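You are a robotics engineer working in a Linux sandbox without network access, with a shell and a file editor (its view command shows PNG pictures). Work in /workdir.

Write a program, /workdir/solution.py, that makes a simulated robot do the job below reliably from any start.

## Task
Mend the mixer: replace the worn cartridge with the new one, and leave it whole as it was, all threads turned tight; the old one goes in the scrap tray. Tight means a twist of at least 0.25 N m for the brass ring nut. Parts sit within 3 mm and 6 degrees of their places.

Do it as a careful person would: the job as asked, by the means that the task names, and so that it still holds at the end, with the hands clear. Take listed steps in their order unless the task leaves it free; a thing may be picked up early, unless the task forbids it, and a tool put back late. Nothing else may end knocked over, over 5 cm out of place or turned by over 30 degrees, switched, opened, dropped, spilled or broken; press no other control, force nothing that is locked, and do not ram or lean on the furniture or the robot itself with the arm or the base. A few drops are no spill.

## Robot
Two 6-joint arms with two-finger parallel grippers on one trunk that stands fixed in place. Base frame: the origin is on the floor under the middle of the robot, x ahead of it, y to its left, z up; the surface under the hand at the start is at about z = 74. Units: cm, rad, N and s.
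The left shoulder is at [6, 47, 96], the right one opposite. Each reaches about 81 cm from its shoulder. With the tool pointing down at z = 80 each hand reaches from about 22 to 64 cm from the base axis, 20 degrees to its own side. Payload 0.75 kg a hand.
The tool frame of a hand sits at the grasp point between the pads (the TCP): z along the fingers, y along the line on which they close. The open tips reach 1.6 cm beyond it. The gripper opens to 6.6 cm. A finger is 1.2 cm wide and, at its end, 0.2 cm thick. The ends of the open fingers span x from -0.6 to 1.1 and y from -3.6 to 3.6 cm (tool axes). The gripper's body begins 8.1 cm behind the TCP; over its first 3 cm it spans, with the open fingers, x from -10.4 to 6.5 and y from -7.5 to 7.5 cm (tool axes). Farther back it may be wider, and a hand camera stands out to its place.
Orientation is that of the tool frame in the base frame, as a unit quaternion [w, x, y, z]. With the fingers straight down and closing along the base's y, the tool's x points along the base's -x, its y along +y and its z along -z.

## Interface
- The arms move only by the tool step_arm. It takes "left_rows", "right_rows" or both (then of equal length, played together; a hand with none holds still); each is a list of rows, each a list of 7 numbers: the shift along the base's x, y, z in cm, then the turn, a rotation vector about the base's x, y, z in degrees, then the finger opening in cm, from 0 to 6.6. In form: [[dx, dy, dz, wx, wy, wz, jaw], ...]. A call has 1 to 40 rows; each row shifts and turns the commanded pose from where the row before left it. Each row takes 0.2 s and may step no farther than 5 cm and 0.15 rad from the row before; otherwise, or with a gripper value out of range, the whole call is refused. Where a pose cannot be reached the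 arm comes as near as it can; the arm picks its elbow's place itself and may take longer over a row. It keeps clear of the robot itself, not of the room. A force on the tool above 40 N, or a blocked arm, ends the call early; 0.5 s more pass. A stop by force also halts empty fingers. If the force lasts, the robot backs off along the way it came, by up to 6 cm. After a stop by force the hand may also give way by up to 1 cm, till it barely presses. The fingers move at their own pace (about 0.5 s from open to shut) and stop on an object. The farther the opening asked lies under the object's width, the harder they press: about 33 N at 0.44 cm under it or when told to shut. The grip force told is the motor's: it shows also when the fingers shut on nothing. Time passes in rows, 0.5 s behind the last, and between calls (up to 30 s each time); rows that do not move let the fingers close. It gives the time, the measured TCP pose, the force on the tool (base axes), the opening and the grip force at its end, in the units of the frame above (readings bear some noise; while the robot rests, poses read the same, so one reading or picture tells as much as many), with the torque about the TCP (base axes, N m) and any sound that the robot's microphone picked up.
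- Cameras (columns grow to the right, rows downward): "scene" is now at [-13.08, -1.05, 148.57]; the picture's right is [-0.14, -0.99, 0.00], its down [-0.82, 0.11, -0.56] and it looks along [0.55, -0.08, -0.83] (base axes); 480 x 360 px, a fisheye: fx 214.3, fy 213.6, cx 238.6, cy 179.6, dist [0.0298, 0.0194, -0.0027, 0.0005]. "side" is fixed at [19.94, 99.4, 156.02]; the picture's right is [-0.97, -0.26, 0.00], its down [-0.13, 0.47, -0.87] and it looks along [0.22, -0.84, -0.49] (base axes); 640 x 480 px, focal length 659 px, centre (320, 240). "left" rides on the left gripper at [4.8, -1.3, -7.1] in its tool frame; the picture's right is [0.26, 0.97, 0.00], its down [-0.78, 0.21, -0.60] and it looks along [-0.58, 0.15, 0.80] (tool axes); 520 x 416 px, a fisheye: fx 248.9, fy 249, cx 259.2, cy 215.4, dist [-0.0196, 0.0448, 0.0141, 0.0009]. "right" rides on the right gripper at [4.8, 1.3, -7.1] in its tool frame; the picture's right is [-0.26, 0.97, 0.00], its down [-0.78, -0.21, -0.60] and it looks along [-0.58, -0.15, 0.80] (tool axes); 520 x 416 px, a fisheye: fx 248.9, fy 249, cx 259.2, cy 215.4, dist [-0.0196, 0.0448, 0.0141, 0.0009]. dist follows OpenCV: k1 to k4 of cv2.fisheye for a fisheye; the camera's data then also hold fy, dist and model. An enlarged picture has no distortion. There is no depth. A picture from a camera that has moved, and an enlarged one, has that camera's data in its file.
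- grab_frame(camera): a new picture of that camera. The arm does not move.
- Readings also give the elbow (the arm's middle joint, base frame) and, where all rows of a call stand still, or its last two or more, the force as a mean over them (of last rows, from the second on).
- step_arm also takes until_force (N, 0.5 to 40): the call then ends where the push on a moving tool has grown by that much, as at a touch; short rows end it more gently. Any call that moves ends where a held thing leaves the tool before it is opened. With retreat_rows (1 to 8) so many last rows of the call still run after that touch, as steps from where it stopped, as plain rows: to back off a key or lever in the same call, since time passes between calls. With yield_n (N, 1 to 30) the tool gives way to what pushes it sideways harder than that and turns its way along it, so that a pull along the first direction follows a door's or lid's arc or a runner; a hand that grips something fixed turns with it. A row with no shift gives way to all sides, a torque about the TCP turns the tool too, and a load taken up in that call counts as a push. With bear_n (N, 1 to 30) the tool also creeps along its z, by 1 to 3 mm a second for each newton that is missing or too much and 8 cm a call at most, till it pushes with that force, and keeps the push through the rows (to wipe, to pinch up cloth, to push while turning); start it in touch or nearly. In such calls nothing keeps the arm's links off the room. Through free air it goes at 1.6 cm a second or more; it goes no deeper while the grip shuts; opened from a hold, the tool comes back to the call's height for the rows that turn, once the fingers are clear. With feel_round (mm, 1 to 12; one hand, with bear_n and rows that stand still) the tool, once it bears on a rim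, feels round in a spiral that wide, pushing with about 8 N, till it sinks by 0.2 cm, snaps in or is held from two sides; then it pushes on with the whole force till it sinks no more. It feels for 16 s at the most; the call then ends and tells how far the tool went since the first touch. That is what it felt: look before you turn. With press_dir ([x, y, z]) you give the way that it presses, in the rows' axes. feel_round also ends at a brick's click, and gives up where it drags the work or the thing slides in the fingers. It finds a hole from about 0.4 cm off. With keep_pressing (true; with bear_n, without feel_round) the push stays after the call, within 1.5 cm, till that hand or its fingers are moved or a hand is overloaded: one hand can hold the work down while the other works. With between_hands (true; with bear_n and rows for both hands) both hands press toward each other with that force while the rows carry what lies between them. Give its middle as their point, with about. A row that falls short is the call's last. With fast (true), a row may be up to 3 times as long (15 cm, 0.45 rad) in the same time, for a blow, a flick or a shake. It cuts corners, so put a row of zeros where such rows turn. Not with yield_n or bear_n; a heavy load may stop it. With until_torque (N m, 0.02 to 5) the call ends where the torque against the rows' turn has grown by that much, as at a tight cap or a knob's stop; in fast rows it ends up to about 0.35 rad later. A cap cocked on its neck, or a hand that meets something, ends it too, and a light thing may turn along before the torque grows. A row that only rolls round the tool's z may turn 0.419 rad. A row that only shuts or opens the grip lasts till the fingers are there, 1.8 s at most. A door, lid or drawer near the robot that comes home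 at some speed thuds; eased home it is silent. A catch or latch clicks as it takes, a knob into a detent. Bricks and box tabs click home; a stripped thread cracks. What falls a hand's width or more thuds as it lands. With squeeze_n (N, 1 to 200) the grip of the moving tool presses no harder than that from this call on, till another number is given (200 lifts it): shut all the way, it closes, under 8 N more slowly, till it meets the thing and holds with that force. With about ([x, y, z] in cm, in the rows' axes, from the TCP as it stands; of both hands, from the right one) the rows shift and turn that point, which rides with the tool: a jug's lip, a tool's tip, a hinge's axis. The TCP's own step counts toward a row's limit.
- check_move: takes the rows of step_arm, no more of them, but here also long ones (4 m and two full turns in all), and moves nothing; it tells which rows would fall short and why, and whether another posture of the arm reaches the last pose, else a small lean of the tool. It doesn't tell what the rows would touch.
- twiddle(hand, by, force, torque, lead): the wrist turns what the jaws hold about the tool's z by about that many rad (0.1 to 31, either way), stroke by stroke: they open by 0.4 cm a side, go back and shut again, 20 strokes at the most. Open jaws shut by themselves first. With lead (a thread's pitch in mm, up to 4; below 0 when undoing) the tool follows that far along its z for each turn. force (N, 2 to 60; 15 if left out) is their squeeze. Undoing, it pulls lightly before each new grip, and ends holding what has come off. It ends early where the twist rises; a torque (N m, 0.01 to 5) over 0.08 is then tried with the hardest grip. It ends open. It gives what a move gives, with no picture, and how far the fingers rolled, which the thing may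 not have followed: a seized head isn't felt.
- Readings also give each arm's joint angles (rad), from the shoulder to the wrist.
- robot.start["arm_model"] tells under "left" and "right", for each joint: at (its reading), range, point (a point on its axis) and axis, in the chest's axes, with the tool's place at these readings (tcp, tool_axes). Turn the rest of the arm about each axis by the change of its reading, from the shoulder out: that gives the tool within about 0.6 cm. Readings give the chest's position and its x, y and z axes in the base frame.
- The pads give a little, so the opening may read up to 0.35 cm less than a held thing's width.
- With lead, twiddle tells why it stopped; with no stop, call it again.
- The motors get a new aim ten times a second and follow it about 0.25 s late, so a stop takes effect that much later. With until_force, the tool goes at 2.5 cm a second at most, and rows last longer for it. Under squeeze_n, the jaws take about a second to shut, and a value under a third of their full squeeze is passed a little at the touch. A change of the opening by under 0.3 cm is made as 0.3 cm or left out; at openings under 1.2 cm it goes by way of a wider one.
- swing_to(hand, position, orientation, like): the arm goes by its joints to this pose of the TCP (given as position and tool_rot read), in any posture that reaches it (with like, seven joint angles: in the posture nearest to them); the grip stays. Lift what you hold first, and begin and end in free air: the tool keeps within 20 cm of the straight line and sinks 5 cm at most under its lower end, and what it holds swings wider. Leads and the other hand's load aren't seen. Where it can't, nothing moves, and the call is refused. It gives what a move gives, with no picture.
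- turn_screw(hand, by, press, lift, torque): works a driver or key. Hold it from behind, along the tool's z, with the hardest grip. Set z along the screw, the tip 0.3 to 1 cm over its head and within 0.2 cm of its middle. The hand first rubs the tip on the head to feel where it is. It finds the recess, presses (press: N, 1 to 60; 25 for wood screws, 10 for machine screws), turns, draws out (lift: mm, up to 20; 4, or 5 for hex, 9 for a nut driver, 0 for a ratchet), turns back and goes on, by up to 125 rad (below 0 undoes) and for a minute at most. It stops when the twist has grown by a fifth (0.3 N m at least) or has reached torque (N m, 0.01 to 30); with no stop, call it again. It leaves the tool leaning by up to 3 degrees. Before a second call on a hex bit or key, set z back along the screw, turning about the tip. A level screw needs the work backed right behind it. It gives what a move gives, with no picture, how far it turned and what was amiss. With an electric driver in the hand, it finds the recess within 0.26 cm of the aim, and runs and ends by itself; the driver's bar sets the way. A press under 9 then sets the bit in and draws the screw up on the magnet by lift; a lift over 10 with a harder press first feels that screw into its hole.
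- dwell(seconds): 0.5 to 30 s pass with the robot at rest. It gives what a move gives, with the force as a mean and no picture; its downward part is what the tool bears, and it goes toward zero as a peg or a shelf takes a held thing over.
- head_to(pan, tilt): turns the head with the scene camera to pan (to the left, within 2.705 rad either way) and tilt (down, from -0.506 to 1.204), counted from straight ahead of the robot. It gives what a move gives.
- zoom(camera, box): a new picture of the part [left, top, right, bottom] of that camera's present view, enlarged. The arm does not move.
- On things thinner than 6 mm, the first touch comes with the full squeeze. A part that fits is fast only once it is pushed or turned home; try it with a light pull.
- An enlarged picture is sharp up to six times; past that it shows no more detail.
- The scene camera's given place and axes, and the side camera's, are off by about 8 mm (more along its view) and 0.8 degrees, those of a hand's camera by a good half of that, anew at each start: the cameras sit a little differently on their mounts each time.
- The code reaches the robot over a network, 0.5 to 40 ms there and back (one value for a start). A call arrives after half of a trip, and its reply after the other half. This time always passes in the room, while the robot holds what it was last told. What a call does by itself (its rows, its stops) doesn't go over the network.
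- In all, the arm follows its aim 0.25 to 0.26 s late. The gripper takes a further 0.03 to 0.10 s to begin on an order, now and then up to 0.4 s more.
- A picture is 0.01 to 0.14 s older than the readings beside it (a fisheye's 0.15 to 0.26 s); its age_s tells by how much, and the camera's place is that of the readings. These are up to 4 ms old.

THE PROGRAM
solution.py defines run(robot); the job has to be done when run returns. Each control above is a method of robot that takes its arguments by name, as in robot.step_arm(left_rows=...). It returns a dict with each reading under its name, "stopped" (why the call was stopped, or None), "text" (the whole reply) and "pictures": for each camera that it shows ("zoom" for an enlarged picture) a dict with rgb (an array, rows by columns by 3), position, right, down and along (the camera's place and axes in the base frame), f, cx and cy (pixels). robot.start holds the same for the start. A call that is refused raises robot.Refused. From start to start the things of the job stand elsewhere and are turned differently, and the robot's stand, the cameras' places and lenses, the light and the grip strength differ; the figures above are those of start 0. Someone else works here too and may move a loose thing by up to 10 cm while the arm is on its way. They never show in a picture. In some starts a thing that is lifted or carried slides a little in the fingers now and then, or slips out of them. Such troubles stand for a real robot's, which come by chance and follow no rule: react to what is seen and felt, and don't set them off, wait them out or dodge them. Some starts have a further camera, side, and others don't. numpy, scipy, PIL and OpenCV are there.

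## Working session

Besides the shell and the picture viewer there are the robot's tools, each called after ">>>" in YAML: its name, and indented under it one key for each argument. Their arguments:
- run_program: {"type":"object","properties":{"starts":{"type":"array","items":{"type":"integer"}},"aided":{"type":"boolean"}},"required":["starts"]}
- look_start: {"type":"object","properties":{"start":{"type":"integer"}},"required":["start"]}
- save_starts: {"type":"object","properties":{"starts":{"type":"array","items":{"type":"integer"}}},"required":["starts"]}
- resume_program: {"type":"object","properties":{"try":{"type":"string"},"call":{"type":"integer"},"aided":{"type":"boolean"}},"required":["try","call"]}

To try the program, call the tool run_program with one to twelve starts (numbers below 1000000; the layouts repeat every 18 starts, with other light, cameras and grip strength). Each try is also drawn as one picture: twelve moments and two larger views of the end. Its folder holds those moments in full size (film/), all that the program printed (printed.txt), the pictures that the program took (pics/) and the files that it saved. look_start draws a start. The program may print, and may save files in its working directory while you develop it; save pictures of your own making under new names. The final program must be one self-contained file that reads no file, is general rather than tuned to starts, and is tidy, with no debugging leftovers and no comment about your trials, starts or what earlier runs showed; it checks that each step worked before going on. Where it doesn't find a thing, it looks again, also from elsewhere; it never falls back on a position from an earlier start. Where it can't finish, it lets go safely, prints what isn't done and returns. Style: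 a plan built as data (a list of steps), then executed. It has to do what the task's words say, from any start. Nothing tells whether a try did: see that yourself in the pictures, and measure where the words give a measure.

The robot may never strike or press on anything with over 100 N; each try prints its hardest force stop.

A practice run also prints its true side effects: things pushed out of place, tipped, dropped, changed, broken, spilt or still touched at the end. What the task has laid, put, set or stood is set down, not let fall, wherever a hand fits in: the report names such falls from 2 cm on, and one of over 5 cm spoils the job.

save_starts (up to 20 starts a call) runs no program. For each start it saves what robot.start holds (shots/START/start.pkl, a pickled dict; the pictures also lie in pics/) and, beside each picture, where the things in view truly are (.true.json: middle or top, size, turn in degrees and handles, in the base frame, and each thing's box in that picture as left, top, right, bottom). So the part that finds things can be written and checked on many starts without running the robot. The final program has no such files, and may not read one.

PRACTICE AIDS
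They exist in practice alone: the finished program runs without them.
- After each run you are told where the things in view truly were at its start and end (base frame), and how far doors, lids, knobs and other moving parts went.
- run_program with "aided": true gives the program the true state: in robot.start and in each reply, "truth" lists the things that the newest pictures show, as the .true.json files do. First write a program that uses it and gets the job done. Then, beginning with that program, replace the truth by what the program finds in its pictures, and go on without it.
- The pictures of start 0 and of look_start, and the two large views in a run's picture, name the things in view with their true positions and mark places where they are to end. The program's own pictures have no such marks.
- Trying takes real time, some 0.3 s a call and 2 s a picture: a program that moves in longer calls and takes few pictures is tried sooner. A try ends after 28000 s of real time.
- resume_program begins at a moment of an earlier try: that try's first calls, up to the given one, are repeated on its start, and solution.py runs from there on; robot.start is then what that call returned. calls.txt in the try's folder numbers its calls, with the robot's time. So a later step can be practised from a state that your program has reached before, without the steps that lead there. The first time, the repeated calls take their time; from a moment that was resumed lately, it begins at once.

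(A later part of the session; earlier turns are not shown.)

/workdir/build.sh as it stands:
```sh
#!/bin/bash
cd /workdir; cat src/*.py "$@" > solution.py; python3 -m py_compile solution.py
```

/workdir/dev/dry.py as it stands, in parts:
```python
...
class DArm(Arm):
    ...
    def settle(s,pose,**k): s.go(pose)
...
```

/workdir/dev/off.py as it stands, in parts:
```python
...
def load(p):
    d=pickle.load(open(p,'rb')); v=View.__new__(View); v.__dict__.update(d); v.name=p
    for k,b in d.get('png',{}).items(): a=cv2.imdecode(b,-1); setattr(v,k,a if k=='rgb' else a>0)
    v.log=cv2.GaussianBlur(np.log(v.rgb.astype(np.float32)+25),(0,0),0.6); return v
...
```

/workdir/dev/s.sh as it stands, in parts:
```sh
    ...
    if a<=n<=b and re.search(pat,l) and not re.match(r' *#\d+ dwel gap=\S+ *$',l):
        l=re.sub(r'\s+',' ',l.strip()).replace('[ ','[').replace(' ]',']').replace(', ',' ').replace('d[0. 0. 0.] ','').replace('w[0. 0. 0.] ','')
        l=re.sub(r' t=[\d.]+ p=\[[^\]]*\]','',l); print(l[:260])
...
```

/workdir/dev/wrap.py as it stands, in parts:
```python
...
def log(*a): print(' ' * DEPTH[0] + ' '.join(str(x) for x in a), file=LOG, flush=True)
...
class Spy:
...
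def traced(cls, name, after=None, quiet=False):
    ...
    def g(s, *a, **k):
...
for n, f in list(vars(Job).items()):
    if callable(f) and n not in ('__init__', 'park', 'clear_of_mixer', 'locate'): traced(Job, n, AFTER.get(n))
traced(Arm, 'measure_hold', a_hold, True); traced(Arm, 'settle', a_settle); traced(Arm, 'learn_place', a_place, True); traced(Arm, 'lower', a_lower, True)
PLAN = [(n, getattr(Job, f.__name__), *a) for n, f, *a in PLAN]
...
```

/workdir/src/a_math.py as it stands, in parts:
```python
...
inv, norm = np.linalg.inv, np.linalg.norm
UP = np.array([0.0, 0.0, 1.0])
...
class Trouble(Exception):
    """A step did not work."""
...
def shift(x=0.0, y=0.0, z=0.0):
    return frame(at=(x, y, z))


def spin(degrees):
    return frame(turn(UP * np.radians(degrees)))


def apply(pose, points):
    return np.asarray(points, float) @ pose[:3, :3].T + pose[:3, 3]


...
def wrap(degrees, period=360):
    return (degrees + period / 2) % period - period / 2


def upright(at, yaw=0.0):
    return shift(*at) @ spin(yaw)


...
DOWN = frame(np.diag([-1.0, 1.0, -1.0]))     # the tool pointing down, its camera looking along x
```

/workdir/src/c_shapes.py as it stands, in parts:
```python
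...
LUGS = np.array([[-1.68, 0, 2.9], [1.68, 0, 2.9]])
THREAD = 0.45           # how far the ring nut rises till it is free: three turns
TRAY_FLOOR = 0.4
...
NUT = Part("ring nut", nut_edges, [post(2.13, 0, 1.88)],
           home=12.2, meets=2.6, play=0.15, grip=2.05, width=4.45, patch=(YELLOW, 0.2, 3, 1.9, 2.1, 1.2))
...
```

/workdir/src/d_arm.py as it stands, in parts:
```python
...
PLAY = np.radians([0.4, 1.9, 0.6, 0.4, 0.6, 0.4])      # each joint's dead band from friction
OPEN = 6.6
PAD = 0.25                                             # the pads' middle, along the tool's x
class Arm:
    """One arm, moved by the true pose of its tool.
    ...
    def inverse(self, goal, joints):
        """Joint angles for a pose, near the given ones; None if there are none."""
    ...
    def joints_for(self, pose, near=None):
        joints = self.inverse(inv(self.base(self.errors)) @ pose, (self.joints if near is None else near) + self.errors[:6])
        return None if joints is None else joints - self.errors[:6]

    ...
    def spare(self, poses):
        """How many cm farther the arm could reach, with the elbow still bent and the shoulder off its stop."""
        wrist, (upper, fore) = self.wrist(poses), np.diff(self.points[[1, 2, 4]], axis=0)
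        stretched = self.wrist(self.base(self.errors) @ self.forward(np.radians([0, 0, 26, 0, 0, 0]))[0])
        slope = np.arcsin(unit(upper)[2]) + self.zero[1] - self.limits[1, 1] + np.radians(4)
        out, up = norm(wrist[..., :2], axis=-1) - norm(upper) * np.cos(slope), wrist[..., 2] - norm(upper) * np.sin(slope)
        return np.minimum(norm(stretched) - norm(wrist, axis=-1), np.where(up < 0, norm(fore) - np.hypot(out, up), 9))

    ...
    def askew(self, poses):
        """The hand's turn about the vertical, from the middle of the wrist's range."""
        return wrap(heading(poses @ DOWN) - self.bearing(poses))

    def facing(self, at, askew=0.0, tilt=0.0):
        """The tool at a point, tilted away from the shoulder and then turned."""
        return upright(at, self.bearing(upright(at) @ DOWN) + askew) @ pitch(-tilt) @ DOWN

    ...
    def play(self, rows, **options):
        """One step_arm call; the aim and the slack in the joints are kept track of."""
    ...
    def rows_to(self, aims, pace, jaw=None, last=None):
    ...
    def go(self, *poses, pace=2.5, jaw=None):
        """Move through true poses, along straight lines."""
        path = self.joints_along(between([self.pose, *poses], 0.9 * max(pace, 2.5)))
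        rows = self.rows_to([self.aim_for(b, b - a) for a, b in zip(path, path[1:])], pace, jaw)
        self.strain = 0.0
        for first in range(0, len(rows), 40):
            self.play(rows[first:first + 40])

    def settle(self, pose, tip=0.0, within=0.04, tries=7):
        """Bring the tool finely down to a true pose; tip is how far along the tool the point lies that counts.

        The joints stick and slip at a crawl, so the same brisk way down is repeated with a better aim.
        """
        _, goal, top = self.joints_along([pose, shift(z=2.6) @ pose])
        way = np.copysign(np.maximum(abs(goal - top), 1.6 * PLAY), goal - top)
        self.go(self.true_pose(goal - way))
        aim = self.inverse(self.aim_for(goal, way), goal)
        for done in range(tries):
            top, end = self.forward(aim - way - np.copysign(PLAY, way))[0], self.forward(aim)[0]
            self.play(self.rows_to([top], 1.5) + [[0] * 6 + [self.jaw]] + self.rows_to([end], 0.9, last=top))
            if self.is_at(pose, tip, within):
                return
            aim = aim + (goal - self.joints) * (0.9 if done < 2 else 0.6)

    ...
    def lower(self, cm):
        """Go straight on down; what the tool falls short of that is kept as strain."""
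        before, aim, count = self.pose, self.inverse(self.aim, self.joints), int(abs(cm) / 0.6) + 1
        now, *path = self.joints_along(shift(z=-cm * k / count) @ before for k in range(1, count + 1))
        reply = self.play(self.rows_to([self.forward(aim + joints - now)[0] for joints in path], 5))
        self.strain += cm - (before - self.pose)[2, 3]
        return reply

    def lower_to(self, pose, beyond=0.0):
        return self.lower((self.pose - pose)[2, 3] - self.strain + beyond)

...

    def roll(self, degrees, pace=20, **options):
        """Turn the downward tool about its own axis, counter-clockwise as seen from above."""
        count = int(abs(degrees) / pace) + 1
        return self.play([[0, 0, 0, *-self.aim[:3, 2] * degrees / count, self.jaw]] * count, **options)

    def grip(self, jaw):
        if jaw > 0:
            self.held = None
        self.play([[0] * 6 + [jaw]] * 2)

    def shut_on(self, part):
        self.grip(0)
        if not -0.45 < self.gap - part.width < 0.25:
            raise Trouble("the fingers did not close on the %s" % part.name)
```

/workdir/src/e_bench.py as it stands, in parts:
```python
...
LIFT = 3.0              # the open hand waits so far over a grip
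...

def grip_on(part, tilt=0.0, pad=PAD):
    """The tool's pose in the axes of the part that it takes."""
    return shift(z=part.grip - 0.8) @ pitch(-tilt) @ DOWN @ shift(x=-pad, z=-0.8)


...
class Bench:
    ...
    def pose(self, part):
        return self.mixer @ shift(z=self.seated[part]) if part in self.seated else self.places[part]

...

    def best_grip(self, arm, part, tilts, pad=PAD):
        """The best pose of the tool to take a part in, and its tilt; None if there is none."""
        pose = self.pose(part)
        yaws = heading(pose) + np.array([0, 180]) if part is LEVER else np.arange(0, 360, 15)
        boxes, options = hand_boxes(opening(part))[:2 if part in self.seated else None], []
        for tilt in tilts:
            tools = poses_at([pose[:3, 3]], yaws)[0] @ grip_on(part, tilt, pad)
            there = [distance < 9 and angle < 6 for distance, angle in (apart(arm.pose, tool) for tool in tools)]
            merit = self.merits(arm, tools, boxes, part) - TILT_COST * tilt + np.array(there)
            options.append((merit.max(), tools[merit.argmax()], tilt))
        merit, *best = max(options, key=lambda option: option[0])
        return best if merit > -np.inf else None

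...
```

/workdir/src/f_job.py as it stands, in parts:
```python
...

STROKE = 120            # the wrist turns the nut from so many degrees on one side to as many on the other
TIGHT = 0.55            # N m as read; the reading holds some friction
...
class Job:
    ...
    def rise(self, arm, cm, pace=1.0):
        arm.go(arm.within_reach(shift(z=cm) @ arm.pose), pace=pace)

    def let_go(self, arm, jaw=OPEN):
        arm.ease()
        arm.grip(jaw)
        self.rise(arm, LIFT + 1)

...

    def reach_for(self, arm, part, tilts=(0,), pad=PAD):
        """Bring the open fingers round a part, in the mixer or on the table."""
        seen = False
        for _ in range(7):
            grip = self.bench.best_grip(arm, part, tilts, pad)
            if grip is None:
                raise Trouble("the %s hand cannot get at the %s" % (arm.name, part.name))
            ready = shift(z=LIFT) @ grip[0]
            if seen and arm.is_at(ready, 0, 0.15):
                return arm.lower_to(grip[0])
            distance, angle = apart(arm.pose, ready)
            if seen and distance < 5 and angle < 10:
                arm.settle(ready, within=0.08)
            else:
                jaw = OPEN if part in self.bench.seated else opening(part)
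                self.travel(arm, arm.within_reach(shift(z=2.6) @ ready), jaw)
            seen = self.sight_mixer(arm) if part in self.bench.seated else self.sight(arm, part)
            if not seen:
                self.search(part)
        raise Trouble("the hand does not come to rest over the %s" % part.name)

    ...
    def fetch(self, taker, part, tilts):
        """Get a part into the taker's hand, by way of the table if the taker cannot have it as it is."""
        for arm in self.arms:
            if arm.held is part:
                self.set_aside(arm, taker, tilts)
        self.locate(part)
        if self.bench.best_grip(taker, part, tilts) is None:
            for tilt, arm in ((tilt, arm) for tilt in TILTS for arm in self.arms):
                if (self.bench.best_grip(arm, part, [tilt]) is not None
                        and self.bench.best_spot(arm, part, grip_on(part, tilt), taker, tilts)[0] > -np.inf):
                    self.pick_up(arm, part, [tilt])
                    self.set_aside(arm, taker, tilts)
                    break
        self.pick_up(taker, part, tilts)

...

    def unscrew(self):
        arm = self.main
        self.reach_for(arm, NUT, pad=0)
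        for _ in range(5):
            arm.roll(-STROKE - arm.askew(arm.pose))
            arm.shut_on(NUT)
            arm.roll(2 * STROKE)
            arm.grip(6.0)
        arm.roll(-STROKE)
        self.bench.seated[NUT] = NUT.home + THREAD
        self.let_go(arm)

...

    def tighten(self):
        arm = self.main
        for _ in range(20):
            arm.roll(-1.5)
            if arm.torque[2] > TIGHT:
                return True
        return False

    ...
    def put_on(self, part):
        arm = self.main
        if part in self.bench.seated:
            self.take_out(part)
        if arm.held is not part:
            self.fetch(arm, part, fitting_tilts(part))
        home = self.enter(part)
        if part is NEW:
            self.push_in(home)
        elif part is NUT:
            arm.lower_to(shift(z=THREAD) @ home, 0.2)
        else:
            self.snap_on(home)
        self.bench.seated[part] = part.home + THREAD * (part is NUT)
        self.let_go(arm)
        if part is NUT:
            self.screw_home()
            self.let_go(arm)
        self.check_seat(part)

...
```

```bash
cd /workdir && for k in 1 10 3; do echo "--- $k"; awk '/> unscrew/{p=1} p{print} /did not close/{if(p) exit}' runs/036_start$k/log.txt | grep -v 'dwel\|fit v\|> ' | tail -22 | sed -E 's/ +/ /g; s/\[ /[/g; s/ \]/]/g; s/d\[0. 0. 0.\] //; s/w\[0. 0. 0.\] //; s/t=[0-9.]* //' | cut -c1-150; done
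```

```text
--- 1
 #108 r n21 d[8.19 -10.63 12.47] w[4.6 -2.4 -81.4] p=[37.78, -7.28, 93.74] F=[1.8, 1.3, 3.8] Tz=-0.03 gap=6.6 gf=0.0 
 = place True err [-0.6 0.3 -0.9 4.3 -1.5 -1.4] [-0.02 -2.58 -0.01] tool [36.08 -8.22 93.72] z[-0.9 -0.7] yaw 44.5
 #113 r n2 d[-0.86 0.45 3.45] w[2.6 -0.8 1.7] p=[36.78, -7.0, 95.18] F=[3.2, 4.1, -5.4] Tz=-0.01 gap=6.6 gf=0.0 
 #114 r n10 d[0.93 -0.6 -5.64] w[-2.9 1.4 -1.2] p=[37.61, -7.22, 91.46] F=[-3.2, -4.7, 2.2] Tz=-0.01 gap=6.6 gf=0.1 
 #115 r n14 d[0. -0.25 -0.3] w[-0.6 0.3 -0.1] p=[37.58, -7.55, 91.28] F=[0.8, 1.1, 5.7] Tz=0.0 gap=6.6 gf=0.1 
 = miss [-0.04 -0.06 0.14] 0.44
 = place True err [-0.7 0.3 -0.9 4.3 -1.4 -1.5] [-0.02 -2.58 -0.02] tool [35.91 -8.46 91.32] z[-0.2 0.3] yaw 45.3
 #119 r n6 d[-0.05 -0.02 -3.06] w[0. 0.1 0.4] p=[37.57, -7.58, 88.13] F=[0.0, -0.6, 3.9] Tz=-0.01 gap=6.6 gf=0.0 
 = z 88.23 strain -0.02
 #120 r n6 w[5.1 -9.5 -112.1] p=[37.62, -7.9, 87.8] F=[-8.5, -11.3, -0.1] Tz=0.08 gap=6.6 gf=0.0 
 #121 r n2 p=[37.67, -7.84, 87.79] F=[-7.1, -11.3, 0.1] Tz=0.05 gap=4.38 gf=33.4 
 #122 r n13 w[-10.9 20.3 238.9] p=[37.14, -7.4, 87.85] F=[-9.4, -10.2, 0.2] Tz=0.0 gap=4.38 gf=33.6 
 #123 r n2 p=[37.43, -7.8, 87.78] F=[-9.9, -12.7, -1.3] Tz=-0.03 gap=5.97 gf=0.1 
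 #124 r n12 w[10.9 -20.3 -238.8] p=[37.56, -7.98, 87.09] F=[-3.7, -6.9, -3.7] Tz=0.02 gap=5.97 gf=0.1 
 #125 r n2 p=[37.73, -7.99, 87.12] F=[2.5, 2.6, 0.4] Tz=-0.02 gap=4.3 gf=33.1 
 #126 r n13 w[-10.9 20.3 238.9] p=[37.04, -7.4, 87.28] F=[-9.6, -10.3, -6.1] Tz=0.02 gap=4.3 gf=32.7 
 #127 r n2 p=[37.49, -7.65, 87.66] F=[-3.7, -5.3, -0.7] Tz=0.03 gap=6.0 gf=0.1 
 #128 r n13 w[10.9 -20.3 -239.] p=[37.5, -8.03, 86.73] F=[-1.1, -2.3, -5.4] Tz=-0.01 gap=6.0 gf=0.1 
 #129 r n2 p=[37.76, -7.94, 86.73] F=[10.7, 11.7, -6.8] Tz=-0.01 gap=5.03 gf=33.1 
 !! the fingers did not close on the ring nut
--- 10
 #138 r n14 d[-0.04 -0.13 -0.02] w[0.1 0. -0.2] p=[41.81, -7.21, 91.34] F=[-0.4, -0.7, 4.6] Tz=-0.01 gap=6.6 gf=0.0 
 #139 r n14 d[0.03 0.07 0.01] w[-0. -0.1 0.] p=[41.75, -7.13, 91.46] F=[-0.8, -3.0, 3.9] Tz=-0.06 gap=6.6 gf=0.1 
 #140 r n14 d[0.06 0.02 -0.06] w[0.1 0. 0.] p=[41.8, -7.17, 91.41] F=[2.6, 2.3, 3.9] Tz=0.0 gap=6.6 gf=0.0 
 #141 r n14 d[0.03 0.04 -0.03] w[0.1 -0. -0.] p=[41.77, -6.83, 91.4] F=[1.9, 1.5, 4.8] Tz=0.03 gap=6.6 gf=0.0 
 = miss [-0.09 0.27 0.04] 0.32
 = place True err [1.9 -0.3 0.6 -2.6 -0.3 -5.9] [-0.41 0.72 -0.07] tool [41.1 -5.53 91.22] z[0.1 0.1] yaw 45.3
 #145 r n4 d[0.86 -0.87 6.41] w[2.2 -3.3 -1.5] p=[42.42, -7.64, 95.62] F=[4.5, 4.3, -5.0] Tz=0.0 gap=6.6 gf=0.0 
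 #146 r n10 d[-0.87 0.82 -5.87] w[-1.6 2.7 1.7] p=[41.71, -6.96, 91.65] F=[-0.9, -2.0, 3.5] Tz=0.01 gap=6.6 gf=0.2 
 #147 r n14 d[0.14 -0.13 -0.26] w[-0.5 0.5 -0.3] p=[41.94, -7.02, 91.72] F=[1.5, 1.7, 5.2] Tz=0.01 gap=6.6 gf=0.0 
 #148 r n14 d[-0.07 -0.08 -0.32] w[0. -0. -0.1] p=[41.94, -7.06, 91.25] F=[1.4, 0.6, 4.6] Tz=0.03 gap=6.6 gf=0.1 
 #149 r n14 d[-0.04 -0.02 0.07] w[-0.1 0. -0.] p=[41.89, -7.12, 91.38] F=[0.7, 0.3, 4.8] Tz=0.03 gap=6.6 gf=0.2 
 = miss [0.02 -0.02 0.01] 0.14
 = place True err [1.8 -0.3 0.6 -2.6 -0.3 -5.9] [-0.41 0.72 -0.07] tool [41.2 -5.81 91.14] z[0.3 0.1] yaw 44.9
 #153 r n5 d[-0.01 -0.03 -2.89] w[-0. -0. -0.1] p=[41.79, -7.16, 88.45] F=[1.4, 2.3, 4.3] Tz=0.02 gap=6.6 gf=0.1 
 = z 88.34 strain 0.09
 #154 r n6 w[-2.7 3. -116.4] p=[41.59, -7.42, 87.52] F=[-5.7, -6.7, -0.8] Tz=0.05 gap=6.6 gf=0.1 
 #155 r n2 p=[41.98, -7.4, 87.62] F=[-3.4, -5.7, 0.4] Tz=0.03 gap=4.32 gf=32.9 
 #156 r n13 w[5.5 -6.1 239.9] p=[41.67, -7.04, 87.79] F=[-9.0, -9.1, -0.1] Tz=-0.06 gap=4.32 gf=33.5 
 #157 r n2 p=[41.65, -7.26, 87.94] F=[-12.3, -13.5, -0.8] Tz=-0.03 gap=6.03 gf=0.1 
 #158 r n12 w[-5.5 6.1 -239.3] p=[41.58, -7.38, 86.73] F=[7.3, 7.6, -3.7] Tz=-0.02 gap=6.03 gf=0.0 
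 #159 r n2 p=[41.92, -7.3, 86.71] F=[9.8, 9.2, -5.6] Tz=0.16 gap=5.15 gf=32.9 
 !! the fingers did not close on the ring nut
--- 3
 #207 r n12 d[11.32 10.48 13.19] w[0.2 -1.3 -7.] p=[47.28, -11.44, 93.28] F=[-9.4, -8.7, -5.4] Tz=0.05 gap=6.59 gf=0.1 
 = place True err [-2.5 -0.5 0.5 2.6 2.3 -4.2] [0.69 1.05 -0.06] tool [48.63 -12.65 93.5] z[-0.8 0.7] yaw 43.0
 #211 r n2 d[-1.03 0.69 2.54] w[2.4 -0.5 3.3] p=[46.51, -10.74, 95.01] F=[4.5, 3.5, -6.1] Tz=-0.02 gap=6.59 gf=0.1 
 #212 r n10 d[0.6 -1.01 -5.52] w[-2.5 1.6 -1.6] p=[46.81, -11.35, 91.55] F=[2.5, 2.1, 5.0] Tz=-0.02 gap=6.59 gf=0.1 
 #213 r n14 d[0.02 -0.04 -0.4] w[-0.4 0.6 -0.1] p=[46.85, -11.35, 91.31] F=[3.0, 2.3, 4.1] Tz=0.06 gap=6.59 gf=0.1 
 = miss [0.02 0.04 0.21] 0.05
 = place True err [-2.4 -0.6 0.5 2.5 2.3 -4.3] [0.69 1.05 -0.05] tool [48.19 -12.64 91.3] z[0.1 0.] yaw 45.0
 #219 r n6 d[-0.06 -0.02 -3.05] w[0. 0.1 0.3] p=[46.84, -11.42, 88.18] F=[3.3, 3.3, 4.8] Tz=0.0 gap=6.59 gf=0.2 
 = z 88.34 strain 0.09
 #220 r n7 w[9.3 -2.9 -124.7] p=[46.76, -11.77, 87.61] F=[-9.1, -8.7, -0.3] Tz=-0.02 gap=6.59 gf=0.1 
 #221 r n2 p=[46.95, -11.8, 87.6] F=[-11.2, -11.4, 0.0] Tz=0.12 gap=4.36 gf=33.1 
 #222 r n13 w[-17.8 5.6 239.3] p=[46.63, -11.22, 87.69] F=[-10.3, -10.3, 0.5] Tz=-0.03 gap=4.32 gf=31.7 
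 #223 r n2 p=[46.72, -11.59, 87.69] F=[-2.1, -1.0, 0.7] Tz=-0.02 gap=6.05 gf=0.1 
 #224 r n12 w[17.8 -5.6 -239.1] p=[46.45, -11.61, 86.88] F=[-6.2, -6.5, -5.4] Tz=0.0 gap=6.05 gf=0.1 
 #225 r n2 p=[46.98, -11.87, 86.87] F=[-3.3, -5.7, -3.9] Tz=0.1 gap=4.25 gf=33.0 
 #226 r n13 w[-17.8 5.6 239.3] p=[46.36, -11.12, 86.8] F=[-10.6, -7.9, -6.3] Tz=-0.16 gap=4.14 gf=29.7 
 #227 r n2 p=[46.53, -11.64, 86.98] F=[-7.1, -6.7, -4.4] Tz=0.01 gap=6.05 gf=0.2 
 #228 r n12 w[17.8 -5.6 -239.2] p=[46.66, -11.91, 86.5] F=[-1.0, -1.5, -5.1] Tz=0.01 gap=6.05 gf=0.1 
 #229 r n2 p=[46.96, -11.84, 86.53] F=[-12.0, -11.6, -8.4] Tz=0.09 gap=5.0 gf=32.8 
 !! the fingers did not close on the ring nut
```

```bash
cd /workdir && sed -n '/==== 4/,/#49/p' runs/036_start3/log.txt | grep -v 'dwel' | sed -E 's/ +/ /g; s/\[ /[/g; s/ \]/]/g; s/t=[0-9.]* //' | cut -c1-170; ls runs/036_start3/film runs/036_start3/pics | head -50 | tr '\n' ' '
```

```text
==== 4 take the lever off @38 t=58.2
> take_off lever @38
 > take_out lever [0] @38
 > take right lever [0] @38
 > reach_for right lever [0] @38
 > travel right [48.4 -12.77 97.17] z[0. 0.] yaw 145.8 6.60 @38
 #39 r n6 d[0.42 -0.06 -0.97] w[1.9 1.8 -19.3] p=[46.85, -11.29, 97.93] F=[-16.9, -14.7, -5.9] Tz=0.0 gap=6.59 gf=0.2 
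 > sight_mixer right @39
 fit v42 mixer_shape n361 sc188 sh0.52 d[0.02 0.02 0.] [-0. 0.1 0.1]
 = place True err [-2.5 -0.8 0.9 2.7 2.3 -4.5] [0.67 1.05 0.] tool [48.11 -12.6 98.14] z[-0.8 -0.1] yaw -34.1
 > settle right [48.4 -12.77 94.57] z[0. 0.] yaw 145.8 within=0.08 @42
 #43 r n2 d[-0.31 0.62 -3.87] w[-1.5 3.3 -0.2] p=[46.82, -10.9, 94.39] F=[-1.4, -2.5, 2.9] Tz=-0.04 gap=6.59 gf=0.0 
 #44 r n5 d[0.61 -0.84 1.33] w[1.9 -3.5 0.4] p=[47.3, -11.52, 94.27] F=[18.5, 17.2, 3.3] Tz=-0.03 gap=6.59 gf=0.1 
 #45 r n6 d[-0.1 0.08 0.08] w[0. 0.1 0.1] p=[47.03, -11.42, 94.29] F=[19.6, 18.1, 1.2] Tz=-0.08 gap=6.59 gf=0.1 
 #46 r n6 d[0.14 -0.01 0.07] w[0.2 -0.2 0.3] p=[47.21, -11.4, 94.44] F=[18.6, 18.0, 2.6] Tz=-0.09 gap=6.59 gf=0.1 
 = miss [0.02 0.03 0.07] 0.38
 > sight_mixer right @46
 fit v48 mixer_shape n355 sc187 sh0.53 d[0.01 -0.03 0.] [-0. 0.1 -0.]
 = place True err [-2.4 -0.8 0.9 2.6 2.3 -4.4] [0.68 1.06 -0.01] tool [48.41 -12.72 94.65] z[-0.3 0.1] yaw -34.0
 #49 r n6 d[0.07 0.07 -3.08] w[0. 0. 0.2] p=[47.33, -11.42, 92.15] F=[11.8, 11.9, 2.5] Tz=0.01 gap=6.59 gf=0.0 
runs/036_start3/film: 00_0s.png 01_23s.png 02_48s.png 03_76s.png 04_103s.png 05_132s.png 06_175s.png 07_221s.png 08_281s.png 09_350s.png 10_437s.png 11_530s.png  runs/036_start3/pics: 000_left.json 000_left.png 000_right.json 000_right.png 000_scene.json 000_scene.png 000_side.json 000_side.png 006_scene.json 006_scene.png 007_zoom.json 007_zoom.png 008_zoom.json 008_zoom.png 009_zoom.json 009_zoom.png 010_zoom.json 010_zoom.png 011_zoom.json 011_zoom.png 012_zoom.json 012_zoom.png 013_zoom.json 013_zoom.png 017_left.json 017_left.png 024_left.json 024_left.png 029_left.json 029_left.png 035_right.json 035_right.png 039_right.json 039_right.png 046_right.json 
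```

```bash
cd /workdir && for k in 10 3; do echo "--- $k"; grep -B7 -A1 'passed its limit at.*readings are from' runs/036_start$k/log.txt | grep -v 'dwel\|!!' | sed -E 's/ +/ /g; s/\[ /[/g; s/ \]/]/g; s/d\[0. 0. 0.\] //; s/w\[0. 0. 0.\] //; s/t=[0-9.]* //' | cut -c1-190; done; python3 - <<'E'
exec(open('/workdir/dev/off.py').read())
class R: pass
r=R(); r.start=pickle.load(open('/workdir/shots/3/start.pkl','rb')); a=Arm(r,'right')
print('tool len', norm(a.tool[:3,3]-a.points[4]), 'limits', np.degrees(a.limits).round().tolist())
for xy in [(47,-12),(42,-7),(47,-17),(42,-12),(42,-22)]:
  for z in (94.6,93.4,91.3,88,79):
    p=upright((*xy,z),-35)@DOWN; g=a.joints_for(p); t=a.joints_for(shift(z=2.6)@p,g)
    print(xy,z,f'spare {a.spare(p):.1f}',np.degrees(g[1:4]).round(0),None if t is None else np.degrees(g-t)[1:4].round(1),end=' | ')
  print()
E
```

```text
--- 10
 #176 r n5 d[0.01 -0.01 -2.92] w[-0. -0. -0.3] p=[41.67, -7.14, 88.42] F=[1.5, 1.3, 4.5] Tz=0.01 gap=6.55 gf=0.1 
 = z 88.27 strain 0.02
 #177 r n1 w[0.2 -0.1 3.7] p=[41.63, -7.15, 88.23] F=[-6.2, -6.5, 1.6] Tz=-0.06 gap=6.55 gf=0.0 
 #178 r n2 p=[41.95, -7.29, 88.16] F=[-9.9, -11.1, -1.0] Tz=-0.05 gap=4.32 gf=32.2 
 #179 r n13 w[11.1 -9.1 239.6] p=[41.83, -7.06, 88.26] F=[-3.4, -3.2, 0.4] Tz=-0.07 gap=4.32 gf=32.6 
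 #180 r n2 p=[41.71, -7.18, 88.23] F=[-4.6, -5.8, 1.1] Tz=-0.07 gap=6.01 gf=0.0 
 #181 r n12 w[-11.1 9.1 -239.3] p=[40.42, -5.93, 86.99] F=[1.8, 6.5, -10.6] Tz=0.41 gap=6.16 gf=5.5 
 #182 r n2 p=[41.01, -5.13, 86.96] F=[6.8, 9.3, -0.3] Tz=0.31 gap=3.3 gf=16.7 stops so far: 1, the hardest at 50 N | stopped in row 1 (right hand): the force on the tool passed its limit at 
> recover @182
--- 3
 fit v287 mixer_shape n282 sc138 sh0.49 d[-0.01 -0.02 0.] [0. 0. 0.1]
 = place True err [-2.1 -0.2 0.6 2.6 2.3 -3.2] [0.88 0.99 -0.08] tool [48.19 -12.57 91.18] z[-0.1 -0.1] yaw -74.8
 #288 r n5 d[-0.01 -0. -2.94] w[0. 0. 0.1] p=[46.98, -11.4, 88.55] F=[3.3, 2.6, 5.3] Tz=0.01 gap=6.59 gf=0.0 
 = z 88.29 strain 0.04
 #289 r n1 w[0.2 0.1 -5.3] p=[46.82, -11.55, 88.15] F=[-11.1, -10.5, -1.1] Tz=0.06 gap=6.59 gf=0.2 
 #290 r n2 p=[46.93, -11.53, 88.14] F=[-12.4, -11.5, 0.3] Tz=0.05 gap=4.28 gf=33.1 
 #291 r n13 w[-10.5 -2.9 239.8] p=[44.57, -10.89, 87.91] F=[-3.9, -1.6, 3.8] Tz=-0.08 gap=2.7 gf=33.1 stops so far: 1, the hardest at 41 N | stopped in row 6 (right hand): the force on the t
> recover @291
--
 fit v306 mixer_shape n306 sc141 sh0.46 d[-0. -0.01 0.04] [-0. -0.1 -0.2]
 = place True err [-2.1 -0.1 0.5 2.5 2.3 -3.7] [0.87 0.98 -0.08] tool [48.2 -12.65 91.09] z[0.1 0.2] yaw -14.8
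 #307 r n5 d[-0.02 -0. -2.84] w[0. 0. 0.1] p=[46.9, -11.39, 88.54] F=[3.6, 2.5, 4.9] Tz=-0.04 gap=6.59 gf=0.0 stops so far: 1, the hardest at 41 N
 = z 88.28 strain 0.03
 #308 r n4 w[2.3 -0.7 -65.2] p=[46.64, -11.58, 88.02] F=[-6.3, -5.4, 0.0] Tz=-0.01 gap=6.59 gf=0.1 stops so far: 1, the hardest at 41 N
 #309 r n2 p=[46.96, -11.61, 88.01] F=[-6.3, -6.8, 0.0] Tz=-0.05 gap=4.32 gf=33.3 stops so far: 1, the hardest at 41 N
 #310 r n13 w[-8.5 2.4 239.8] p=[46.06, -13.54, 87.5] F=[0.2, -1.7, 9.7] Tz=0.27 gap=3.02 gf=32.6 stops so far: 2, the hardest at 41 N | stopped in row 10 (right hand): the force on the tool
> recover @310
tool len 19.97191528121427 limits [[-175.0, 175.0], [-104.0, 70.0], [2.0, 178.0], [-175.0, 175.0], [-105.0, 126.0], [-175.0, 175.0]]
(47, -12) 94.6 spare 3.1 [40. 51.  0.] [-0.2  5.4 -0. ] | (47, -12) 93.4 spare 3.4 [40. 53.  0.] [ 0.1  4.8 -0. ] | (47, -12) 91.3 spare 4.1 [41. 56.  0.] [0.6 4.  0. ] | (47, -12) 88 spare 4.9 [42. 60.  0.] [1.1 2.9 0. ] | (47, -12) 79 spare 5.6 [49. 65.  0.] [2.3 0.9 0. ] | 
(42, -7) 94.6 spare 3.2 [40. 51.  0.] [-0.2  5.3 -0. ] | (42, -7) 93.4 spare 3.5 [40. 53.  0.] [ 0.1  4.8 -0. ] | (42, -7) 91.3 spare 4.1 [41. 56.  0.] [0.6 3.9 0. ] | (42, -7) 88 spare 5.0 [42. 60.  0.] [1.2 2.9 0. ] | (42, -7) 79 spare 5.7 [49. 66.  0.] [2.3 0.9 0. ] | 
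(47, -17) 94.6 spare 6.0 [32. 65.  0.] [0.5 4.1 0. ] | (47, -17) 93.4 spare 6.4 [33. 66.  0.] [0.7 3.8 0. ] | (47, -17) 91.3 spare 7.0 [33. 69.  0.] [1.  3.2 0. ] | (47, -17) 88 spare 7.9 [35. 72.  0.] [1.5 2.5 0. ] | (47, -17) 79 spare 8.7 [43. 77.  0.] [2.5 0.8 0. ] | 
(42, -12) 94.6 spare 6.5 [31. 67.  0.] [0.6 4.  0. ] | (42, -12) 93.4 spare 7.0 [31. 69.  0.] [0.8 3.7 0. ] | (42, -12) 91.3 spare 7.6 [32. 71.  0.] [1.1 3.2 0. ] | (42, -12) 88 spare 8.5 [34. 74.  0.] [1.6 2.4 0. ] | (42, -12) 79 spare 9.3 [42. 79.  0.] [2.6 0.8 0. ] | 
(42, -22) 94.6 spare 9.0 [18. 88.  0.] [1.2 3.3 0. ] | (42, -22) 93.4 spare 9.0 [19. 89.  0.] [1.3 3.1 0. ] | (42, -22) 91.3 spare 9.0 [20. 91.  0.] [1.6 2.7 0. ] | (42, -22) 88 spare 9.0 [23. 94.  0.] [2.  2.2 0. ] | (42, -22) 79 spare 15.5 [32. 98.  0.] [3.  0.7 0. ] | 
```

```bash
cd /workdir && cat > /tmp/x.py <<'E'

def run(robot):
    SPY[0] = robot = Spy(robot); arms = [Arm(robot, n) for n in ('right', 'left')]; a = arms[0]
    for b in arms: b.go(b.parking)
    def rep(tag):
        lag = a.inverse(a.aim, a.joints) - a.joints
        log('R', tag, 'd', (a.pose - P0)[:3, 3], 'lag', np.degrees(lag).round(2), 'F', a.force, f'askew {a.askew(a.pose):.0f}', 'tilt', np.degrees(a.pose[:2, 2]).round(1))
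    for at in ((26, 2, 88.3),):
        P0 = a.facing(at)
        for pace in (20, 8):
            a.go(shift(z=6) @ P0); a.settle(shift(z=3) @ P0, within=0.1); a.lower_to(P0); rep(f'pace {pace}')
            a.roll(-120, pace); rep('-120')
            for k in range(3):
                a.roll(240, pace); rep('+240'); a.roll(-240, pace); rep('-240')
        a.go(shift(z=6) @ P0); a.settle(shift(z=3) @ P0, within=0.1); a.lower_to(P0); rep('steps')
        for d in [-40] * 3 + [40] * 6 + [-40] * 6: a.roll(d); rep(d)
E
./build.sh dev/wrap.py /tmp/x.py
```

```text
(no output)
```

>>> run_program:
  starts: [3]

```text
start 3: the program ran to its end; ended at 135 s after 48 calls; force stops 0; side effects: none; picture: runs/037_start3/film.png
truly, at the start (base frame, cm): new cartridge middle [39.1, 6.5, 77.4], turned -81.0 degrees; dome cover middle [47.0, -12.0, 87.2], turned -125.0 degrees; mixer lever middle [49.6, -13.8, 91.4], turned -125.0 degrees; scrap tray top [55.6, 17.9, 74.4], turned 94.0 degrees; scrap tray middle [55.6, 17.9, 75.2], turned 94.0 degrees
truly, at the end (base frame, cm): new cartridge middle [39.1, 6.5, 77.4], turned -81.0 degrees; dome cover middle [47.0, -12.0, 87.2], turned -125.0 degrees; mixer lever middle [49.6, -13.8, 91.4], turned -125.0 degrees; worn cartridge middle [47.0, -12.0, 87.6], turned -125.0 degrees; scrap tray top [55.6, 17.9, 74.4], turned 94.0 degrees; scrap tray middle [55.6, 17.9, 75.2], turned 94.0 degrees
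```

```bash
cd /workdir && grep '^ *R ' runs/037_start3/log.txt | sed -E 's/ +/ /g; s/\[ /[/g; s/ \]/]/g'
```

```text
R pace 20 d [-0.05 0.01 -0.] lag [0.29 0.55 -0.67 -0.61 0.06 0.32] F [2.2 2.6 4.1] askew 0 tilt [0.2 -0.]
R -120 d [-0.03 -0.04 -0.25] lag [-0.16 0.3 -0.72 0.74 0.1 -0.29] F [1. 4.5 3.2] askew -120 tilt [1.3 -0.8]
R +240 d [-0.13 -0.24 -0.44] lag [0.13 -0.61 0.56 -0.12 -1.9 -0.61] F [-6.2 -13.7 -2.1] askew 119 tilt [-0.1 -2.]
R -240 d [-0.16 -0.34 -1.1] lag [-0.19 -0.46 -1.03 0.77 -0.1 0.08] F [-0.6 -2.7 -2.3] askew -120 tilt [0.9 -1.9]
R +240 d [-0.19 -0.17 -0.31] lag [0.12 -0.72 1.01 -0.33 -2.34 -0.35] F [-7. -18.1 -1.2] askew 120 tilt [-0.3 -2.]
R -240 d [-0.02 -0.2 -1.1] lag [-0.1 -0.78 -0.44 0.78 -0.25 0.01] F [-0.8 -1.3 -1.7] askew -120 tilt [0.9 -1.8]
R +240 d [-0.06 -0.21 -0.35] lag [0.19 -0.9 1.25 -0.12 -2.56 0.03] F [-3.2 -7.3 0.6] askew 120 tilt [-0.2 -2.2]
R -240 d [-0.15 -0.33 -1.2] lag [-0.21 -0.83 -0.55 0.85 -0.56 -0.37] F [-2.3 -7.5 -4.2] askew -120 tilt [0.8 -2.3]
R pace 8 d [-0.04 0.04 0.17] lag [0.39 0.38 -0.14 -0.65 -0.37 0.21] F [2. 2.1 5.2] askew 0 tilt [0.1 -0.1]
R -120 d [-0.18 -0.18 -0.29] lag [-0.22 0.12 -0.6 0.84 -0.4 -0.17] F [-4.6 -13. -0.3] askew -120 tilt [1.1 -1.3]
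R +240 d [-0.23 -0.17 -0.27] lag [0.11 -0.74 1. -0.2 -2.24 -0.11] F [0.6 2.5 1.3] askew 120 tilt [-0.2 -2.]
R -240 d [-0.32 -0.34 -1.04] lag [-0.26 -0.68 -0.63 0.76 -0.6 -0.36] F [-1.8 -6.8 -4.1] askew -120 tilt [0.7 -2.2]
R +240 d [-0.18 -0.06 -0.27] lag [0.08 -0.98 1.45 -0.09 -2.39 -0.05] F [-2.2 -4.2 2.2] askew 120 tilt [-0.1 -2.]
R -240 d [-0.26 -0.33 -1.31] lag [-0.12 -0.9 -0.76 0.54 -0.22 0.24] F [-2.6 -5.8 -4.7] askew -120 tilt [0.5 -2.1]
R +240 d [-0.2 -0.24 -0.49] lag [0.12 -0.78 0.64 -0.05 -1.89 -0.61] F [-5.1 -13.5 -0.4] askew 119 tilt [-0.1 -2.1]
R -240 d [-0.21 -0.31 -1.13] lag [-0.13 -0.7 -0.77 0.67 -0.2 0.05] F [5.3 12.5 -2.] askew -120 tilt [0.7 -2.]
R steps d [-0.02 -0.03 -0.1] lag [0.46 0.49 -0.55 -0.52 0.09 0.19] F [1.7 3.5 4.1] askew -0 tilt [0.1 0.1]
R -40 d [0.02 -0.15 -0.42] lag [0.37 0.19 -0.64 -0.05 0.06 0.28] F [-3.9 -9.6 1.9] askew -40 tilt [0.4 -0.5]
R -40 d [-0.15 -0.14 -0.5] lag [0.06 0.06 -0.58 0.32 -0.14 0.16] F [-4.2 -13.7 -0.7] askew -80 tilt [0.6 -0.9]
R -40 d [-0.16 -0.16 -0.51] lag [-0.06 -0.04 -0.4 0.65 -0.4 -0.03] F [0.7 -0.9 1.7] askew -120 tilt [0.8 -1.2]
R 40 d [-0.17 0.04 -0.53] lag [-0.05 -0.12 -0.3 0.36 0.01 -0.43] F [2.3 8.1 2.7] askew -80 tilt [0.7 -0.7]
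R 40 d [-0.28 0.08 -0.52] lag [-0.08 -0.12 -0.27 0.11 -0.03 -0.46] F [1.1 2.3 1.6] askew -41 tilt [0.5 -0.6]
R 40 d [-0.41 0.03 -0.56] lag [0.03 -0.02 -0.53 -0.5 0.01 -0.14] F [-0.5 -3.1 0.1] askew -0 tilt [-0.1 -0.5]
R 40 d [-0.38 -0.15 -0.48] lag [0.18 -0.08 -0.27 -0.62 -0.77 0.19] F [-5.9 -12.5 -1.2] askew 40 tilt [-0.4 -1.]
R 40 d [-0.34 -0.19 -0.52] lag [0.17 -0.4 0.22 -0.44 -1.37 -0.11] F [-7.2 -17. -1.6] askew 80 tilt [-0.4 -1.4]
R 40 d [-0.23 -0.24 -0.5] lag [0.23 -0.38 0.23 -0.24 -1.41 -0.15] F [-1.3 -1.4 2.4] askew 120 tilt [-0.2 -1.5]
R -40 d [-0.28 -0.15 -0.52] lag [0.22 -0.44 0.3 -0.44 -1.29 0.41] F [-0.3 -0.8 2.1] askew 80 tilt [-0.4 -1.3]
R -40 d [-0.27 -0.09 -0.78] lag [0.22 -0.5 -0.1 -0.5 -0.55 0.77] F [4.1 11.7 3.1] askew 40 tilt [-0.3 -1.]
R -40 d [-0.29 -0.08 -0.79] lag [0.18 -0.48 -0.15 -0.46 -0.48 0.73] F [3.1 10.4 2.1] askew 0 tilt [-0.3 -1.]
R -40 d [-0.22 -0.16 -1.05] lag [0.18 -0.46 -0.7 -0.16 0.13 0.44] F [6.4 14.8 -0.3] askew -40 tilt [0. -1.1]
R -40 d [-0.16 -0.22 -1.11] lag [0.17 -0.46 -0.84 0.08 0.22 0.32] F [-0.2 -0.8 -2.7] askew -80 tilt [0.2 -1.2]
R -40 d [-0.23 -0.24 -0.97] lag [-0.04 -0.44 -0.59 0.5 -0.27 0.02] F [-4.7 -11.1 -2.9] askew -120 tilt [0.5 -1.5]
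```

```bash
cd /workdir && python3 - <<'E'
p='src/d_arm.py'; s=open(p).read()
s=s.replace("""        way = np.copysign(np.maximum(abs(goal - top), 1.6 * PLAY), goal - top)
""","""        way = np.copysign(np.maximum(abs(goal - top), 1.6 * PLAY), goal - top)
        way[1:3] = abs(way[1:3])        # shoulder and elbow both come from above
""")
old=s[s.index("    def roll("):s.index("    def grip(")]
new='''    def roll(self, degrees, pace=8, **options):
        """Turn the downward tool about the pads' middle, counter-clockwise as seen from above."""
        count = int(abs(degrees) / pace) + 1
        aims = [self.aim @ shift(PAD) @ spin(-degrees * k / count) @ shift(-PAD) for k in range(1, count + 1)]
        return self.play(self.rows_to(aims, 5), **options)

    def roll_round(self, centre, askew):
        """Roll the open hand to a turn, with the pads' middle at centre.

        Rolling shakes the joints loose, so that the hand sinks; the aim makes up for that.
        """
        for swing in (0, 35, 35, 35):
            if swing:
                self.roll(-np.sign(askew) * swing)
            self.roll(askew - self.askew(self.pose))
            miss = centre - apply(self.pose, (PAD, 0, 0))
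            self.play([[*0.8 * miss, 0, 0, 0, self.jaw]])
            if norm(miss[:2]) < 0.25 and abs(miss[2]) < 0.4:
                return

'''
s=s.replace(old,new); open(p,'w').write(s)

p='src/e_bench.py'; s=open(p).read()
s=s.replace("def grip_on(part, tilt=0.0, pad=PAD):","def grip_on(part, tilt=0.0):").replace("shift(x=-pad, z=-0.8)","shift(x=-PAD, z=-0.8)")
s=s.replace("def best_grip(self, arm, part, tilts, pad=PAD):","def best_grip(self, arm, part, tilts):").replace("grip_on(part, tilt, pad)","grip_on(part, tilt)")
open(p,'w').write(s)

p='src/f_job.py'; s=open(p).read()
s=s.replace("STROKE = 120 ","STROKE = 90  ")
s=s.replace("def reach_for(self, arm, part, tilts=(0,), pad=PAD):","def reach_for(self, arm, part, tilts=(0,)):").replace("best_grip(arm, part, tilts, pad)","best_grip(arm, part, tilts)")
old=s[s.index("    def unscrew("):s.index("    def tighten(")]
new='''    def grip_nut(self, askew):
        self.main.grip(OPEN)
        self.main.roll_round(apply(self.bench.pose(NUT), UP * NUT.grip), askew)
        self.main.shut_on(NUT)

    def leave_nut(self):
        self.main.grip(OPEN)
        self.rise(self.main, LIFT + 1)

    def unscrew(self):
        """Undo the nut till it has risen out of its thread and then follows a light pull."""
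        arm, seated = self.main, self.bench.seated
        self.reach_for(arm, NUT)
        for _ in range(14):
            self.grip_nut(-STROKE)
            arm.roll(2 * STROKE)
            seated[NUT] = min(seated[NUT] + PITCH * 2 * STROKE / 360, NUT.home + THREAD + 0.1)
            if seated[NUT] > NUT.home + THREAD + 0.05 and self.comes_up():
                seated[NUT] = NUT.home + THREAD
                return self.leave_nut()
        raise Trouble("the ring nut does not come off")

    def comes_up(self):
        arm, start = self.main, self.main.pose
        self.rise(arm, 0.8)
        risen = (arm.pose - start)[2, 3]
        arm.go(start)
        return risen > 0.35

    def screw_home(self):
        arm, seated = self.main, self.bench.seated
        self.reach_for(arm, NUT)
        for stroke in range(12):
            self.grip_nut(STROKE)
            push = 0.8 if stroke < 2 else 0.0
            arm.lower(push)
            if arm.roll(-2 * STROKE, 6, until_torque=0.3)["stopped"]:
                if self.tighten():
                    seated[NUT] = NUT.home
                    return self.leave_nut()
            else:
                arm.lower(-push)
                seated[NUT] = max(seated[NUT] - PITCH * 2 * STROKE / 360, NUT.home)
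        raise Trouble("the ring nut does not come tight")

'''
s=s.replace(old,new)
s=s.replace("""            self.screw_home()
            self.let_go(arm)
""","""            self.screw_home()
""")
open(p,'w').write(s)
p='src/c_shapes.py'; s=open(p).read()
s=s.replace("THREAD = 0.45           # how far the ring nut rises till it is free: three turns","PITCH = 0.15\nTHREAD = 3 * PITCH      # how far the ring nut rises till it is free")
open(p,'w').write(s)
p='dev/wrap.py'; s=open(p).read()
s=s.replace("traced(Arm, 'measure_hold'","def a_round(s, r, c, k): log('= round', c - apply(s.pose, (PAD, 0, 0)))\ntraced(Arm, 'roll_round', a_round, True); traced(Arm, 'measure_hold'")
s=s.replace("'clear_of_mixer', 'locate')","'clear_of_mixer', 'locate', 'grip_nut')")
open(p,'w').write(s)
E
./build.sh dev/wrap.py
```

```text
(no output)
```

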